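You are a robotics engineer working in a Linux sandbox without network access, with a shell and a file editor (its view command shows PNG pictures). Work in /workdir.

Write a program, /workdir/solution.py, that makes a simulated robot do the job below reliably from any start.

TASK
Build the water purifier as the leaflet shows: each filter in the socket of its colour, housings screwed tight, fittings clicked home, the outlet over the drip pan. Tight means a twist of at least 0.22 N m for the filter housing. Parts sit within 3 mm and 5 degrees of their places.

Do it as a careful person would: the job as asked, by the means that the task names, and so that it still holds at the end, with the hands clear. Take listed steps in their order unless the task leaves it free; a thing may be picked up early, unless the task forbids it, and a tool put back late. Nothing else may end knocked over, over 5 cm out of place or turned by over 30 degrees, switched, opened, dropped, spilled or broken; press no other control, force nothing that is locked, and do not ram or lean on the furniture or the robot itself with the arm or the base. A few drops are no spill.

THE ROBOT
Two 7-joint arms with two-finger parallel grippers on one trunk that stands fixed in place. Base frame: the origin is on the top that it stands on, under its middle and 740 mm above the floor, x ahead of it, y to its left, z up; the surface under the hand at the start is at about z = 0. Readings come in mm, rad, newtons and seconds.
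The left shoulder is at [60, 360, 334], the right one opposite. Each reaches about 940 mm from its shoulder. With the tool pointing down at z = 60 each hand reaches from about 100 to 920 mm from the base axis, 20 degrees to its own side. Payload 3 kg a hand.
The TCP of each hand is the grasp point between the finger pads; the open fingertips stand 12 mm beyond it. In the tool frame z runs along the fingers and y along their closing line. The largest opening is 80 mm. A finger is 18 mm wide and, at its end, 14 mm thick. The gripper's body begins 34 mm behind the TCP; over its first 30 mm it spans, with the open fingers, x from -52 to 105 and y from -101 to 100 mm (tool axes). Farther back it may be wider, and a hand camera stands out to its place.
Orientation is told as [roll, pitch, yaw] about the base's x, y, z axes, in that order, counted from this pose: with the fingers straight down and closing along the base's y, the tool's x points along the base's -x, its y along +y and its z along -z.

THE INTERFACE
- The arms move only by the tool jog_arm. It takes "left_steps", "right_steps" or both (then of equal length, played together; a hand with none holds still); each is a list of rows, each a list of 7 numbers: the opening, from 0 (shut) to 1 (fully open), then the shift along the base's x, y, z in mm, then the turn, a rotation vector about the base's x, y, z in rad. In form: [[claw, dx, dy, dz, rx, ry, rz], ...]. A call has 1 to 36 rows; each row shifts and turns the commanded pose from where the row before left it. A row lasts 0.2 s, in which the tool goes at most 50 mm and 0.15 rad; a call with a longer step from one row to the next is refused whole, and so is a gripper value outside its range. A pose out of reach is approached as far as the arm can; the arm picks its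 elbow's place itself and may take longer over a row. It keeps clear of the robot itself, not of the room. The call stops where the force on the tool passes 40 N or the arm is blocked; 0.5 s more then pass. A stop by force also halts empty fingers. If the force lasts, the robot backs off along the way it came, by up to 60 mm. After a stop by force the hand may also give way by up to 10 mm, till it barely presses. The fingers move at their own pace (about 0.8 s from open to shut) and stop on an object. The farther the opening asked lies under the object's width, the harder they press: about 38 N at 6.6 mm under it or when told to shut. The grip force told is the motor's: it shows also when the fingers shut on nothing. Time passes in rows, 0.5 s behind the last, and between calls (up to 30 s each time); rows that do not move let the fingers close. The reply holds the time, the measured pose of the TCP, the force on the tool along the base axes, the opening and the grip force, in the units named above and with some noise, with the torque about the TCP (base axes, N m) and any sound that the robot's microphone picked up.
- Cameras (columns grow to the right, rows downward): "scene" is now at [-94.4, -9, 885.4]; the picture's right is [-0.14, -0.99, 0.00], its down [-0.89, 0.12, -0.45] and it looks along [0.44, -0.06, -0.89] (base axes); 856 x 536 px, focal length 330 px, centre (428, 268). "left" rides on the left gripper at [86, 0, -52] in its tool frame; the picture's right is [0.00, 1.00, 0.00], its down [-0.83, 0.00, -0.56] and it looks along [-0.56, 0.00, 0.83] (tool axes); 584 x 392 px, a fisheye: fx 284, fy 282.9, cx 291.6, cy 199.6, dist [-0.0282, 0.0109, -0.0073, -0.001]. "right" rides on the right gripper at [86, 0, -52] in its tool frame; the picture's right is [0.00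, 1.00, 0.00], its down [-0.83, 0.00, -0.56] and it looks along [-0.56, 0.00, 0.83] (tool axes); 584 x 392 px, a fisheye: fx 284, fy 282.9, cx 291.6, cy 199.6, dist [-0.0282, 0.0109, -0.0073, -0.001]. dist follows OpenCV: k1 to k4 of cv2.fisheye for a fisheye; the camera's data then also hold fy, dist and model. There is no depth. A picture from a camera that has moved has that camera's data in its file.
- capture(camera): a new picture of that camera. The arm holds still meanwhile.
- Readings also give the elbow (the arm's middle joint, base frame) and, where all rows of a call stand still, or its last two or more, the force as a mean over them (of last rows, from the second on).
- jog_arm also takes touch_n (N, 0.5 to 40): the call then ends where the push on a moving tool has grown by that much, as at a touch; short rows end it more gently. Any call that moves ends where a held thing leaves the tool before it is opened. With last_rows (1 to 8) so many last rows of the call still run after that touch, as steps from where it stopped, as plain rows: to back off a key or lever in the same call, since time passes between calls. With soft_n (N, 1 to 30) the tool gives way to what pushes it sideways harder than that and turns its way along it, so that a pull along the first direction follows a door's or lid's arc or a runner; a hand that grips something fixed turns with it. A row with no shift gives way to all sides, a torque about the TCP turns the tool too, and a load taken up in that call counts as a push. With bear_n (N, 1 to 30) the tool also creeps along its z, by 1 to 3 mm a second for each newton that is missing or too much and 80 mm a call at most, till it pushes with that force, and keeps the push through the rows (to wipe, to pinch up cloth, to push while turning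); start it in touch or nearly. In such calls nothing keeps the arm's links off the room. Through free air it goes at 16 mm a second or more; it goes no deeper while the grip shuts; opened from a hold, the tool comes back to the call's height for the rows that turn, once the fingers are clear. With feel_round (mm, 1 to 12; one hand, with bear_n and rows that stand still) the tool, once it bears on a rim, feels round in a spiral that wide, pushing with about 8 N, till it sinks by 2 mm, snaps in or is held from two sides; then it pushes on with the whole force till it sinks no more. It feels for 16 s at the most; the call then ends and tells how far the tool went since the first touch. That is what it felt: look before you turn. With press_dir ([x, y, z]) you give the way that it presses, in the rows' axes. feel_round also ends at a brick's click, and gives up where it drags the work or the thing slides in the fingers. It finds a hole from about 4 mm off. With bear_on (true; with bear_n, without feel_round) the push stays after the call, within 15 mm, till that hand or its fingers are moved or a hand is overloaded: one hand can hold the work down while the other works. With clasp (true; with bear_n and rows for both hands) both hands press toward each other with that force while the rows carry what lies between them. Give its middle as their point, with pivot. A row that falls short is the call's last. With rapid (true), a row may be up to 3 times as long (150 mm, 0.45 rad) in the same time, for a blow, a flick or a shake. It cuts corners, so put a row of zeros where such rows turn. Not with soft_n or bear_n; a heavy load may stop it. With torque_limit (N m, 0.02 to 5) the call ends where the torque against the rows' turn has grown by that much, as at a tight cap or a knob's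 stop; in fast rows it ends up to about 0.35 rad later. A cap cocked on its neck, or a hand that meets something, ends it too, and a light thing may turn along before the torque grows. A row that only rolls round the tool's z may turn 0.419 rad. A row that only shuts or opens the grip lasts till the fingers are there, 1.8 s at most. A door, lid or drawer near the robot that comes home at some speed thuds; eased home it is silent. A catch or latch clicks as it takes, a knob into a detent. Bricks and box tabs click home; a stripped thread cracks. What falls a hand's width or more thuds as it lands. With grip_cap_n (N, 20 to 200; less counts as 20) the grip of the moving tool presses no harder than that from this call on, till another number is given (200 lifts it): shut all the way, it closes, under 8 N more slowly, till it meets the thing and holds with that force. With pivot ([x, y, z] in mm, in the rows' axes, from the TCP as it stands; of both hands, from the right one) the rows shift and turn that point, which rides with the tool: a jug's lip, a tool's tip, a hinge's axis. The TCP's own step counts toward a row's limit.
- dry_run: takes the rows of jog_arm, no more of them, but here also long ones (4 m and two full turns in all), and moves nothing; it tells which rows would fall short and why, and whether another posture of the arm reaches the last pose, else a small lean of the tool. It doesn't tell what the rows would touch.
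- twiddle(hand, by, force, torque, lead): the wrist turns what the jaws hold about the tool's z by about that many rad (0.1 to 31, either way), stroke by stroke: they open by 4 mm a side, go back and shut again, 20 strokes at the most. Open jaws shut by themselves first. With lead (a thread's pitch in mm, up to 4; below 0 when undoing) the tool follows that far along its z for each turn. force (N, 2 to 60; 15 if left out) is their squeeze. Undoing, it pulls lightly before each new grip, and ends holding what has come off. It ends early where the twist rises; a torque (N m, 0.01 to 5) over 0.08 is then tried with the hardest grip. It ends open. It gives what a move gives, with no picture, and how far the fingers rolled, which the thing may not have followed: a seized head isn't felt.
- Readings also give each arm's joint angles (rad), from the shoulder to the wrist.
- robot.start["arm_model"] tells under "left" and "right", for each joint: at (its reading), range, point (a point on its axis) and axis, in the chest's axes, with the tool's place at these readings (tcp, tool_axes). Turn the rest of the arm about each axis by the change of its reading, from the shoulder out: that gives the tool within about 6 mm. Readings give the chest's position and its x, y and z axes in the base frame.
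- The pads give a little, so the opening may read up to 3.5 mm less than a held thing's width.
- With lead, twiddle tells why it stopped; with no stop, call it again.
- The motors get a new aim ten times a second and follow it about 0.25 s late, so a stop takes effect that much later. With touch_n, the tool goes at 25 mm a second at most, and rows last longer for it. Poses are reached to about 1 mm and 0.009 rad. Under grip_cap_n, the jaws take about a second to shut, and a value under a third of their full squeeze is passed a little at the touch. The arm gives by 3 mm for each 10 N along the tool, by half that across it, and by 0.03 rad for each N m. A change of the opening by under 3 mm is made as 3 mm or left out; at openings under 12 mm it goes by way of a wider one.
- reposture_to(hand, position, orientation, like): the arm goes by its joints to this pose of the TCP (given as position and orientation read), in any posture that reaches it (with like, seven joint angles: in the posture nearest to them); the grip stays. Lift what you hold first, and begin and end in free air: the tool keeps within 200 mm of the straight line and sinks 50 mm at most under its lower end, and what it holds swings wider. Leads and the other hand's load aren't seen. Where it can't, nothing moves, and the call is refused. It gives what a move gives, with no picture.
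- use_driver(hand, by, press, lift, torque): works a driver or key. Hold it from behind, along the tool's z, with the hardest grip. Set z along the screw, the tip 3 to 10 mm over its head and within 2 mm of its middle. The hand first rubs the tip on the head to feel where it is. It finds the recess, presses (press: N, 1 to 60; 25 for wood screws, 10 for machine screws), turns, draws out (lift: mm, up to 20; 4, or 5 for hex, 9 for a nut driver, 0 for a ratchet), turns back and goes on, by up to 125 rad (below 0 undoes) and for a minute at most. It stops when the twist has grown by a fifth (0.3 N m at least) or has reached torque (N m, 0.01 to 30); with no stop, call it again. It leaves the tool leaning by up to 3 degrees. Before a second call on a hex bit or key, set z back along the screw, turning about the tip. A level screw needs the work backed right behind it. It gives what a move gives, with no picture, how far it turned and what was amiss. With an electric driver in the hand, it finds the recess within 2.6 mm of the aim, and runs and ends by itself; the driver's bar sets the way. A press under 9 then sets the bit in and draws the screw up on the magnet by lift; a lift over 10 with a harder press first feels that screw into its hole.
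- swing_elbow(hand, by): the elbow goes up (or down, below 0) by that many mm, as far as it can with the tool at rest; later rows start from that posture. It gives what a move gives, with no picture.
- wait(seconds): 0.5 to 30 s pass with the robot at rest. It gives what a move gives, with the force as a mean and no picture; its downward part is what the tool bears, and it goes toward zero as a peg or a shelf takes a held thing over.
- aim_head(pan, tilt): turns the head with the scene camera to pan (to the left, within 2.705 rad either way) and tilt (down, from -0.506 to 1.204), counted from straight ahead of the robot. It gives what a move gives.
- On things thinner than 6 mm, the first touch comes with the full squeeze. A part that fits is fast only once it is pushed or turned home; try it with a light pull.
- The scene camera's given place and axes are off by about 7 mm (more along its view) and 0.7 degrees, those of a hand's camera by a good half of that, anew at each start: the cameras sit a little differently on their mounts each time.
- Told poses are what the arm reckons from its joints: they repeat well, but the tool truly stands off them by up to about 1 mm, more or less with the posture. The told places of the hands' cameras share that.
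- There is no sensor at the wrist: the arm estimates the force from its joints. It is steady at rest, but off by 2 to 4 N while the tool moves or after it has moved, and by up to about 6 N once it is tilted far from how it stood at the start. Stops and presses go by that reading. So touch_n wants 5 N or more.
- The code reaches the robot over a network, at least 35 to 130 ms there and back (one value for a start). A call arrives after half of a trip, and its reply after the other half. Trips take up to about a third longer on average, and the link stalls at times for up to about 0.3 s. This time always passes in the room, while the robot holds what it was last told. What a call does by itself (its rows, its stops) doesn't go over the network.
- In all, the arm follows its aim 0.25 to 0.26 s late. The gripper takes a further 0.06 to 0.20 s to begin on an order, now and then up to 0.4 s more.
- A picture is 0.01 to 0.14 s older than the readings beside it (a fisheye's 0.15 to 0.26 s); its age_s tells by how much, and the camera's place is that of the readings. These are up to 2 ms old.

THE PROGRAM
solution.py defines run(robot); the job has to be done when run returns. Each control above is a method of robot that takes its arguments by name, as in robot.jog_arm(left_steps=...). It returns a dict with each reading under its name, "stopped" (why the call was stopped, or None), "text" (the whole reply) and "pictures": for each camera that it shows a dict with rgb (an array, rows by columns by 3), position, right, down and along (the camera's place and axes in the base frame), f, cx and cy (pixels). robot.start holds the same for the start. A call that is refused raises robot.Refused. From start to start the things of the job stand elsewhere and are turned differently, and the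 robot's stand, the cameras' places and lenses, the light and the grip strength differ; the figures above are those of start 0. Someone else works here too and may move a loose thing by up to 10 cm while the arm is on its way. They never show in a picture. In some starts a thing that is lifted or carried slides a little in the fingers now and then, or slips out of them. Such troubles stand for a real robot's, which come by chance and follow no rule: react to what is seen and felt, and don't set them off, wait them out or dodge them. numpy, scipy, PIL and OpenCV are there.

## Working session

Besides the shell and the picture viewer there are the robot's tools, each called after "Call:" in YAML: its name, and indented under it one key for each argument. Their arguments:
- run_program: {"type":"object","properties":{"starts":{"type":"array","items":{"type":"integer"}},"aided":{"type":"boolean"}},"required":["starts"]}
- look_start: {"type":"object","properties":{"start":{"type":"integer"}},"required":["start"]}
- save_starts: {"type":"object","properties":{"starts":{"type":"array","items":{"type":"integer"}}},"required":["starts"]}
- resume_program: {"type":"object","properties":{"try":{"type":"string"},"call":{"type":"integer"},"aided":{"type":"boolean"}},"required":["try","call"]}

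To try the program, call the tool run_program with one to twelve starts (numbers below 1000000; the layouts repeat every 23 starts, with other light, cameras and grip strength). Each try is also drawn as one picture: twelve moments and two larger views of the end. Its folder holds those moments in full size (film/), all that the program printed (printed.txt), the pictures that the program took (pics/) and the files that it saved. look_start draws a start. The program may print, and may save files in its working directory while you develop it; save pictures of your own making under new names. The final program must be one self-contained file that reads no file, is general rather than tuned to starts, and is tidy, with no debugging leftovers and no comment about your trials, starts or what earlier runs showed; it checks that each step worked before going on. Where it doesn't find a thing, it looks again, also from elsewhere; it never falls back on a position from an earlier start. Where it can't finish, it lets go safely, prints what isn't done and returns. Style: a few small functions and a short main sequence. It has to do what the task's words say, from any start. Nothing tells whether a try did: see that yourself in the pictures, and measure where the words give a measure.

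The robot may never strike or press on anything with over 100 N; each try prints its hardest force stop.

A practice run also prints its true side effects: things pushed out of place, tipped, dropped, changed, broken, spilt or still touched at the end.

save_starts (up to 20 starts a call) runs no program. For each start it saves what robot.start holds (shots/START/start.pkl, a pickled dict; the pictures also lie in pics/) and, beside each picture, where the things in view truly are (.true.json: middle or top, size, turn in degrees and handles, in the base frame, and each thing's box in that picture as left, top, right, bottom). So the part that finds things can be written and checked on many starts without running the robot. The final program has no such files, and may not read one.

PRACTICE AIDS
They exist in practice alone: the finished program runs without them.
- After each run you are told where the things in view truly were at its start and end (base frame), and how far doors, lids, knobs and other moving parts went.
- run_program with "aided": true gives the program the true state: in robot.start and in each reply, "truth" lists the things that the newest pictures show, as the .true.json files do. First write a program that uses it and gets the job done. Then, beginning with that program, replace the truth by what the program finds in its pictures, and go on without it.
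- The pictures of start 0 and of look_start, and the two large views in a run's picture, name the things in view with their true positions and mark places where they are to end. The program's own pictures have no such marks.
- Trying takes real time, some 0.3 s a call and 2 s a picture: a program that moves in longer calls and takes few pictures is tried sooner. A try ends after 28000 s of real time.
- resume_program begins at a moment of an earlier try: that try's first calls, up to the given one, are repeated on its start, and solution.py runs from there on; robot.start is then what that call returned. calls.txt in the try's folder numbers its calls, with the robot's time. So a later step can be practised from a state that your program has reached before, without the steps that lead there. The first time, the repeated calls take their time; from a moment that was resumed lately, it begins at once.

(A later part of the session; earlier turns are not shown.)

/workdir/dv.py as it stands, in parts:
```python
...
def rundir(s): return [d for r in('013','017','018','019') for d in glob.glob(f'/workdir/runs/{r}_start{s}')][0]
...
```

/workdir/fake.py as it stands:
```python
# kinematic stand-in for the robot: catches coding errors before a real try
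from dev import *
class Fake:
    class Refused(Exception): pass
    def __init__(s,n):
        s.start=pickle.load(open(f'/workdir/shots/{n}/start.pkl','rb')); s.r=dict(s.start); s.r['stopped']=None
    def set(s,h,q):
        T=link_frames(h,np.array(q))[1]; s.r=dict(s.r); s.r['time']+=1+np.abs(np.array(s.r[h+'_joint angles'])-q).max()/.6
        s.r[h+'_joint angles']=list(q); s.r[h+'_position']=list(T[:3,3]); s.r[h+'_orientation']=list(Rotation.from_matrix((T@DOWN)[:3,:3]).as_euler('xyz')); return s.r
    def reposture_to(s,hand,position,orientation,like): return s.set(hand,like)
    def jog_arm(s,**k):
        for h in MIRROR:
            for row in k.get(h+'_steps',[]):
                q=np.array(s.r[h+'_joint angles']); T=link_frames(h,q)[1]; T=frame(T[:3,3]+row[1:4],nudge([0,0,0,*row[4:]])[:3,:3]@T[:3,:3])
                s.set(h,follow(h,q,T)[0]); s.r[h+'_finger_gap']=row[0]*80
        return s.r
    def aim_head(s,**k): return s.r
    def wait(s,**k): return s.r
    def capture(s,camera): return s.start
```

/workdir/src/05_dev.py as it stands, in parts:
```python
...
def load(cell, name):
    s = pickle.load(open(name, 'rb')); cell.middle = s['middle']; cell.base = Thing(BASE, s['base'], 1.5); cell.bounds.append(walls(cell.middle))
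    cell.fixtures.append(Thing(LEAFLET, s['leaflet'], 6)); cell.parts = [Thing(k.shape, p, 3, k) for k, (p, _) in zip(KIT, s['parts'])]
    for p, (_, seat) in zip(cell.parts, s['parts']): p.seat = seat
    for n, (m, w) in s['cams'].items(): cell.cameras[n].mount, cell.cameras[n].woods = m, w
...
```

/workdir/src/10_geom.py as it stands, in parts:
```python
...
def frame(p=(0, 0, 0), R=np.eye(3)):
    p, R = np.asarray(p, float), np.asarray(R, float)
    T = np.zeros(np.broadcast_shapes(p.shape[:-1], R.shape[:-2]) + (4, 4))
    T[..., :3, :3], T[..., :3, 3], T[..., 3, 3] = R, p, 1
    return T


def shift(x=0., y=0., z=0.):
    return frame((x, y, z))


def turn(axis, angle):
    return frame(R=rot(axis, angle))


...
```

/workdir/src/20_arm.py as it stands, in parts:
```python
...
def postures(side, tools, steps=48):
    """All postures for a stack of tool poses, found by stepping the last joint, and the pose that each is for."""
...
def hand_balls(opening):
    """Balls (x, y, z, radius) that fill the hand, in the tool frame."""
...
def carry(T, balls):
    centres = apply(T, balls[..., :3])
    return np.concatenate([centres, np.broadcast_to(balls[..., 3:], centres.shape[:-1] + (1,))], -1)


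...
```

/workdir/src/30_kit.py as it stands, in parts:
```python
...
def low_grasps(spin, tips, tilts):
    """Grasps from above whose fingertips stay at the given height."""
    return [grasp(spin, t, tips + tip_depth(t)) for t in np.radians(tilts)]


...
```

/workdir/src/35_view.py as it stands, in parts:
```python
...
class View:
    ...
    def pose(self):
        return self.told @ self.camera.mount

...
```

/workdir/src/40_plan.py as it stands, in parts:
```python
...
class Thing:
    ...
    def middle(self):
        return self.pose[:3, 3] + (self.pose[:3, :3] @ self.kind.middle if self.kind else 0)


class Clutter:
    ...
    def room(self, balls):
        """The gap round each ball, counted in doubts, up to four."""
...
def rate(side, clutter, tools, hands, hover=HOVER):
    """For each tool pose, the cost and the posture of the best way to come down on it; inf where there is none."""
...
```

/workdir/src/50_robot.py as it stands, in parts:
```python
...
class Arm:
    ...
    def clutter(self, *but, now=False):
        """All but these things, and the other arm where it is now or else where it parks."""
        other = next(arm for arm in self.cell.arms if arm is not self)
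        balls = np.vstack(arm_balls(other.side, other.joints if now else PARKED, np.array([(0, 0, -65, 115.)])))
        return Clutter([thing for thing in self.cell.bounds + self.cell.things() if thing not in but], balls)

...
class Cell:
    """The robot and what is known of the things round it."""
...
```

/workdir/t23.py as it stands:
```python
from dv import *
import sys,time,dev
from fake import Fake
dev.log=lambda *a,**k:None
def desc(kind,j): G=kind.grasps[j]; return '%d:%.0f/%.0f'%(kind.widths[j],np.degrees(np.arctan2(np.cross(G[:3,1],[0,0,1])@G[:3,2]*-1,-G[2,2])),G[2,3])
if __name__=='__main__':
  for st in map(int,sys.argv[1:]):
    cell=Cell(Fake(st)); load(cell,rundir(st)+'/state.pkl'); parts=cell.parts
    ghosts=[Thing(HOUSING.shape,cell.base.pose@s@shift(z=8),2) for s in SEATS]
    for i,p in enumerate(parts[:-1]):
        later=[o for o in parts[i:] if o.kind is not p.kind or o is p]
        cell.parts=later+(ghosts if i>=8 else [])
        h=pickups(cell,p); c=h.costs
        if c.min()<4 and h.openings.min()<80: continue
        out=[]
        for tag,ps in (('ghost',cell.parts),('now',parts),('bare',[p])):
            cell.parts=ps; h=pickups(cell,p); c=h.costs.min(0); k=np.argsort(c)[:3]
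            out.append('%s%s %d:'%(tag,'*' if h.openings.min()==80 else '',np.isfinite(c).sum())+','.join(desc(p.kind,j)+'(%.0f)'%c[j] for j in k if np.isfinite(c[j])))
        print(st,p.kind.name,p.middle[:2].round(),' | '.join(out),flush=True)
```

```bash
cd /workdir && python - <<'EOF'
import pickle,re
for o in pickle.load(open('runs/016_start0/probe.pkl','rb')):
    t=o[5]; m=re.search(r'row (\d+)',t); 
    print(o[:5], 260-6*(int(m.group(1))-1) if m else None, re.sub(r'row (\d+, )+\d+','',t)[25:190])
EOF
```

```text
('right', 'own', 0, 0, 0) 260 rt:  (row 1: joint 4, 7 at its end (1 is at the shoulder); short by 86.0 mm and 0.401 rad; no clear posture reaches the last pose from here)
('right', 'own', 0, 0, -30) 146 rt:  (row 20: joint 4, 7 at its end (1 is at the shoulder); short by 6.0 mm and 0.0 rad; no clear posture reaches the last pose from here)
('right', 'own', 0, 180, 0) 260 rt:  (row 1: the arm would meet the robot's body; short by 223.0 mm and 0.209 rad; no clear posture reaches the last pose from here)
('right', 'own', 0, 180, 35) 146 rt:  (row 20: the arm would meet the robot's body; short by 6.0 mm and 0.0 rad; no clear posture reaches the last pose from here)
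('right', 'own', 0, 90, 0) 260 rt:  (row 1: the arm would meet the robot's body; short by 226.0 mm and 0.559 rad; no clear posture reaches the last pose from here)
('right', 'own', 45, 0, 0) 152 rt:  (row 19: the arm would meet the robot's body; short by 4.0 mm and 0.0 rad; no clear posture reaches the last pose from here)
('right', 'own', 45, 0, -30) 260 rt:  (row 1: the arm would meet the robot's body; short by 111.0 mm and 0.367 rad; no clear posture reaches the last pose from here)
('right', 'own', 45, 180, 0) 260 rt:  (row 1: joint 2, 4 at its end (1 is at the shoulder); short by 262.0 mm and 0.367 rad; no clear posture reaches the last pose from here)
('right', 'own', 45, 180, 35) 146 rt:  (row 20: the arm would meet the robot's body; short by 7.0 mm and 0.0 rad; no clear posture reaches the last pose from here)
('right', 'own', 45, 90, 0) 260 rt:  (row 1: joint 2, 4 at its end (1 is at the shoulder); short by 233.0 mm and 0.314 rad; no clear posture reaches the last pose from here)
('right', 'own', 90, 0, 0) 260 rt:  (row 1: joint 2, 4 at its end (1 is at the shoulder); short by 321.0 mm and 0.681 rad; no clear posture reaches the last pose from here)
('right', 'own', 90, 0, -30) 260 rt:  (row 1: the arm would meet the robot's body; short by 170.0 mm and 0.332 rad; no clear posture reaches the last pose from here)
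('right', 'own', 90, 180, 0) 260 rt:  (row 1: joint 2, 4 at its end (1 is at the shoulder); short by 394.0 mm and 0.838 rad; no clear posture reaches the last pose from here)
('right', 'own', 90, 180, 35) 260 rt:  (row 1: the arm would meet the robot's body; short by 6.0 mm and 0.017 rad; no clear posture reaches the last pose from here)
('right', 'own', 90, 90, 0) 260 rt:  (row 1: joint 2, 4 at its end (1 is at the shoulder); short by 367.0 mm and 0.297 rad; no clear posture reaches the last pose from here)
('right', 'own', -60, 0, 0) 260 rt:  (row 1: joint 2, 4 at its end (1 is at the shoulder); short by 147.0 mm and 0.419 rad; no clear posture reaches the last pose from here)
('right', 'own', -60, 0, -30) 146 rt:  (row 20: joint 4, 7 at its end (1 is at the shoulder); short by 6.0 mm and 0.0 rad; no clear posture reaches the last pose from here)
('right', 'own', -60, 180, 0) 260 rt:  (row 1: joint 2, 4 at its end (1 is at the shoulder); short by 306.0 mm and 0.506 rad; no clear posture reaches the last pose from here)
('right', 'own', -60, 180, 35) 140 rt:  (row 21: the arm would meet the robot's body; short by 4.0 mm and 0.0 rad; no clear posture reaches the last pose from here)
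('right', 'own', -60, 90, 0) 260 rt:  (row 1: joint 2, 4 at its end (1 is at the shoulder); short by 324.0 mm and 1.169 rad; no clear posture reaches the last pose from here)
('right', 'post', 0, 0, 0) 80 rt:  (row 31: the arm would meet the robot's body; short by 5.0 mm and 0.0 rad; no clear posture reaches the last pose from here; it does with the tool turned by [0.
('right', 'post', 0, 0, -30) None 
('right', 'post', 0, 180, 0) 134 rt:  (row 22: the arm would meet the robot's body; short by 6.0 mm and 0.0 rad; no clear posture reaches the last pose from here)
('right', 'post', 0, 180, 35) 62 rt: row 34 (row 34: the arm would meet the robot's body; short by 3.0 mm and 0.0 rad; no clear posture reaches the last pose from here; it does with the tool turned 
('right', 'post', 0, 90, 0) 146 rt:  (row 20: the arm would meet the robot's body; short by 6.0 mm and 0.0 rad; no clear posture reaches the last pose from here)
('right', 'post', -45, 0, 0) 260 rt:  (row 1: joint 2, 4 at its end (1 is at the shoulder); short by 341.0 mm and 1.117 rad; no clear posture reaches the last pose from here; it does with the tool t
('right', 'post', -45, 0, -30) 260 rt:  (row 1: the arm would meet the robot's body; short by 331.0 mm and 1.082 rad; another posture of the arm reaches the last pose)
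('right', 'post', -45, 180, 0) 260 rt:  (row 1: joint 2, 4 at its end (1 is at the shoulder); short by 307.0 mm and 0.419 rad; no clear posture reaches the last pose from here)
('right', 'post', -45, 180, 35) 260 rt:  (row 1: joint 2, 4 at its end (1 is at the shoulder); short by 206.0 mm and 0.401 rad; no clear posture reaches the last pose from here; it does with the tool t
('right', 'post', -45, 90, 0) 260 rt:  (row 1: joint 2, 4 at its end (1 is at the shoulder); short by 271.0 mm and 0.89 rad; no clear posture reaches the last pose from here)
('left', 'post', 0, 0, 0) 80 t:  (row 31: the arm would meet the robot's body; short by 6.0 mm and 0.0 rad; no clear posture reaches the last pose from here; it does with the tool turned by [0.0
('left', 'post', 0, 0, -30) None 
('left', 'post', 0, 180, 0) 134 t:  (row 22: the arm would meet the robot's body; short by 8.0 mm and 0.0 rad; no clear posture reaches the last pose from here)
('left', 'post', 0, 180, 35) 62 t: row 34 (row 34: the arm would meet the robot's body; short by 4.0 mm and 0.0 rad; no clear posture reaches the last pose from here; it does with the tool turned b
('left', 'post', 0, 90, 0) 128 t:  (row 23: the arm would meet the robot's body; short by 8.0 mm and 0.0 rad; no clear posture reaches the last pose from here)
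('left', 'post', -45, 0, 0) 260 t:  (row 1: the arm would meet the robot's body; short by 167.0 mm and 0.82 rad; no clear posture reaches the last pose from here; it does with the tool turned by [0
('left', 'post', -45, 0, -30) 260 t:  (row 1: the arm would meet the robot's body; short by 189.0 mm and 0.908 rad; another posture of the arm reaches the last pose)
('left', 'post', -45, 180, 0) 134 t:  (row 22: the arm would meet the robot's body; short by 6.0 mm and 0.0 rad; no clear posture reaches the last pose from here)
('left', 'post', -45, 180, 35) None 
('left', 'post', -45, 90, 0) 128 t:  (row 23: the arm would meet the robot's body; short by 6.0 mm and 0.0 rad; no clear posture reaches the last pose from here)
('right', 'other', -90, 0, 0) 152 rt:  (row 19: the arm would meet the robot's body; short by 4.0 mm and 0.0 rad; no clear posture reaches the last pose from here)
('right', 'other', -90, 0, -30) 260 rt:  (row 1: joint 2, 4 at its end (1 is at the shoulder); short by 424.0 mm and 0.75 rad; no clear posture reaches the last pose from here)
('right', 'other', -90, 180, 0) 260 rt:  (row 1: the arm would meet the robot's body; short by 244.0 mm and 0.454 rad; no clear posture reaches the last pose from here)
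('right', 'other', -90, 180, 35) 260 rt:  (row 1: the arm would meet the robot's body; short by 133.0 mm and 0.279 rad; no clear posture reaches the last pose from here)
('right', 'other', -90, 90, 0) 260 rt:  (row 1: joint 1, 2 at its end (1 is at the shoulder); short by 112.0 mm and 0.401 rad; no clear posture reaches the last pose from here)
('right', 'other', -45, 0, 0) 152 rt:  (row 19: the arm would meet the robot's body; short by 4.0 mm and 0.0 rad; no clear posture reaches the last pose from here)
('right', 'other', -45, 0, -30) 122 rt:  (row 24: the arm would meet the robot's body; short by 4.0 mm and 0.0 rad; no clear posture reaches the last pose from here)
('right', 'other', -45, 180, 0) 206 rt:  (row 10: the arm would meet the robot's body; short by 8.0 mm and 0.0 rad; no clear posture reaches the last pose from here)
('right', 'other', -45, 180, 35) 146 rt:  (row 20: the arm would meet the robot's body; short by 8.0 mm and 0.0 rad; no clear posture reaches the last pose from here)
('right', 'other', -45, 90, 0) 260 rt:  (row 1: the arm would meet the robot's body; short by 269.0 mm and 0.733 rad; no clear posture reaches the last pose from here)
```

```bash
cd /workdir && cat > t24.py <<'EOF'
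from t23 import *
def probe(st,idx,gr,width,others=None):
    cell=Cell(Fake(st)); load(cell,rundir(st)+'/state.pkl'); p=min([q for q in cell.parts],key=lambda q:norm(q.middle[:2]-idx)); cell.parts=[p]
    print(st,p.kind.name,p.middle,norm(p.middle[:2]-(60,360*np.sign(p.middle[1]))))
    yaws=turn(2,np.radians(np.arange(0,360,5))); hand=hand_balls(width+15)
    for name,G in gr.items():
        tools=frame(p.pose[:3,3])@yaws@G; out=''
        for arm in cell.arms:
            cl=arm.clutter(p); room=cl.room(carry(tools,hand)).min(1); k=np.flatnonzero(room>.6)
            c,q=rate(arm.side,cl,tools,hand); c2,_=rate(arm.side,cl,tools,hand,45); _,ix=postures(arm.side,tools[k])
            out+=' %s ik%s ok%s ok45%s'%(arm.side,np.unique(k[ix])*5,np.flatnonzero(np.isfinite(c))*5,np.flatnonzero(np.isfinite(c2))*5)
        print(' ',name,'room %.1f'%room.max(),k*5,out)
probe(0,(177,-373),{(t,tp,b):low_grasps(0,tp,(t,))[0]@shift(z=-b) for t,tp,b in[(60,14,0),(55,12,6),(50,10,10),(-40,15,0),(-35,12,6),(-35,10,10),(-30,10,12)]},40)
probe(13,(180,412),{(t,y):shift(y=y)@low_grasps(0,3.5,(t,))[0] for t in(-20,-24,-28,-32,45,52) for y in(-25.8,25.8)},4.8)
EOF
python t24.py
```

```text
0 gauge [ 176.7  -373.26   12.92] 117.45526696213051
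  (60, 14, 0) room -1.6 []  right ik[] ok[] ok45[] left ik[] ok[] ok45[]
  (55, 12, 6) room 1.1 [5]  right ik[5] ok[5] ok45[5] left ik[5] ok[5] ok45[5]
  (50, 10, 10) room -1.5 []  right ik[] ok[] ok45[] left ik[] ok[] ok45[]
  (-40, 15, 0) room 1.9 [170 175]  right ik[170 175] ok[] ok45[] left ik[175] ok[175] ok45[175]
  (-35, 12, 6) room 1.5 [165 170 175 180]  right ik[] ok[] ok45[] left ik[170 175 180] ok[170 175] ok45[170 175]
  (-35, 10, 10) room 2.7 [160 165 170 175 180 185]  right ik[] ok[] ok45[] left ik[170 175 180 185] ok[170 175 180 185] ok45[170 175 180 185]
  (-30, 10, 12) room -0.1 []  right ik[] ok[] ok45[] left ik[] ok[] ok45[]
13 gasket [179.66 411.64   4.02] 130.32815920172948
  (-20, -25.8) room 0.2 []  right ik[] ok[] ok45[] left ik[] ok[] ok45[]
  (-20, 25.8) room 1.8 [220 225]  right ik[] ok[] ok45[] left ik[220 225] ok[] ok45[225]
  (-24, -25.8) room 1.4 [190 195]  right ik[] ok[] ok45[] left ik[190 195] ok[] ok45[195]
  (-24, 25.8) room 2.0 [220 225]  right ik[] ok[] ok45[] left ik[220 225] ok[] ok45[220]
  (-28, -25.8) room 2.8 [190 195 200 205 210 215]  right ik[] ok[] ok45[] left ik[190 195 200 205 210 215] ok[] ok45[]
  (-28, 25.8) room 1.5 [220]  right ik[] ok[] ok45[] left ik[220] ok[] ok45[]
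  (-32, -25.8) room 2.8 [190 195 200 205 210 215 220]  right ik[] ok[] ok45[] left ik[] ok[] ok45[]
  (-32, 25.8) room 0.5 []  right ik[] ok[] ok45[] left ik[] ok[] ok45[]
  (45, -25.8) room -5.8 []  right ik[] ok[] ok45[] left ik[] ok[] ok45[]
  (45, 25.8) room -3.4 []  right ik[] ok[] ok45[] left ik[] ok[] ok45[]
  (52, -25.8) room -5.2 []  right ik[] ok[] ok45[] left ik[] ok[] ok45[]
  (52, 25.8) room -5.6 []  right ik[] ok[] ok45[] left ik[] ok[] ok45[]
```

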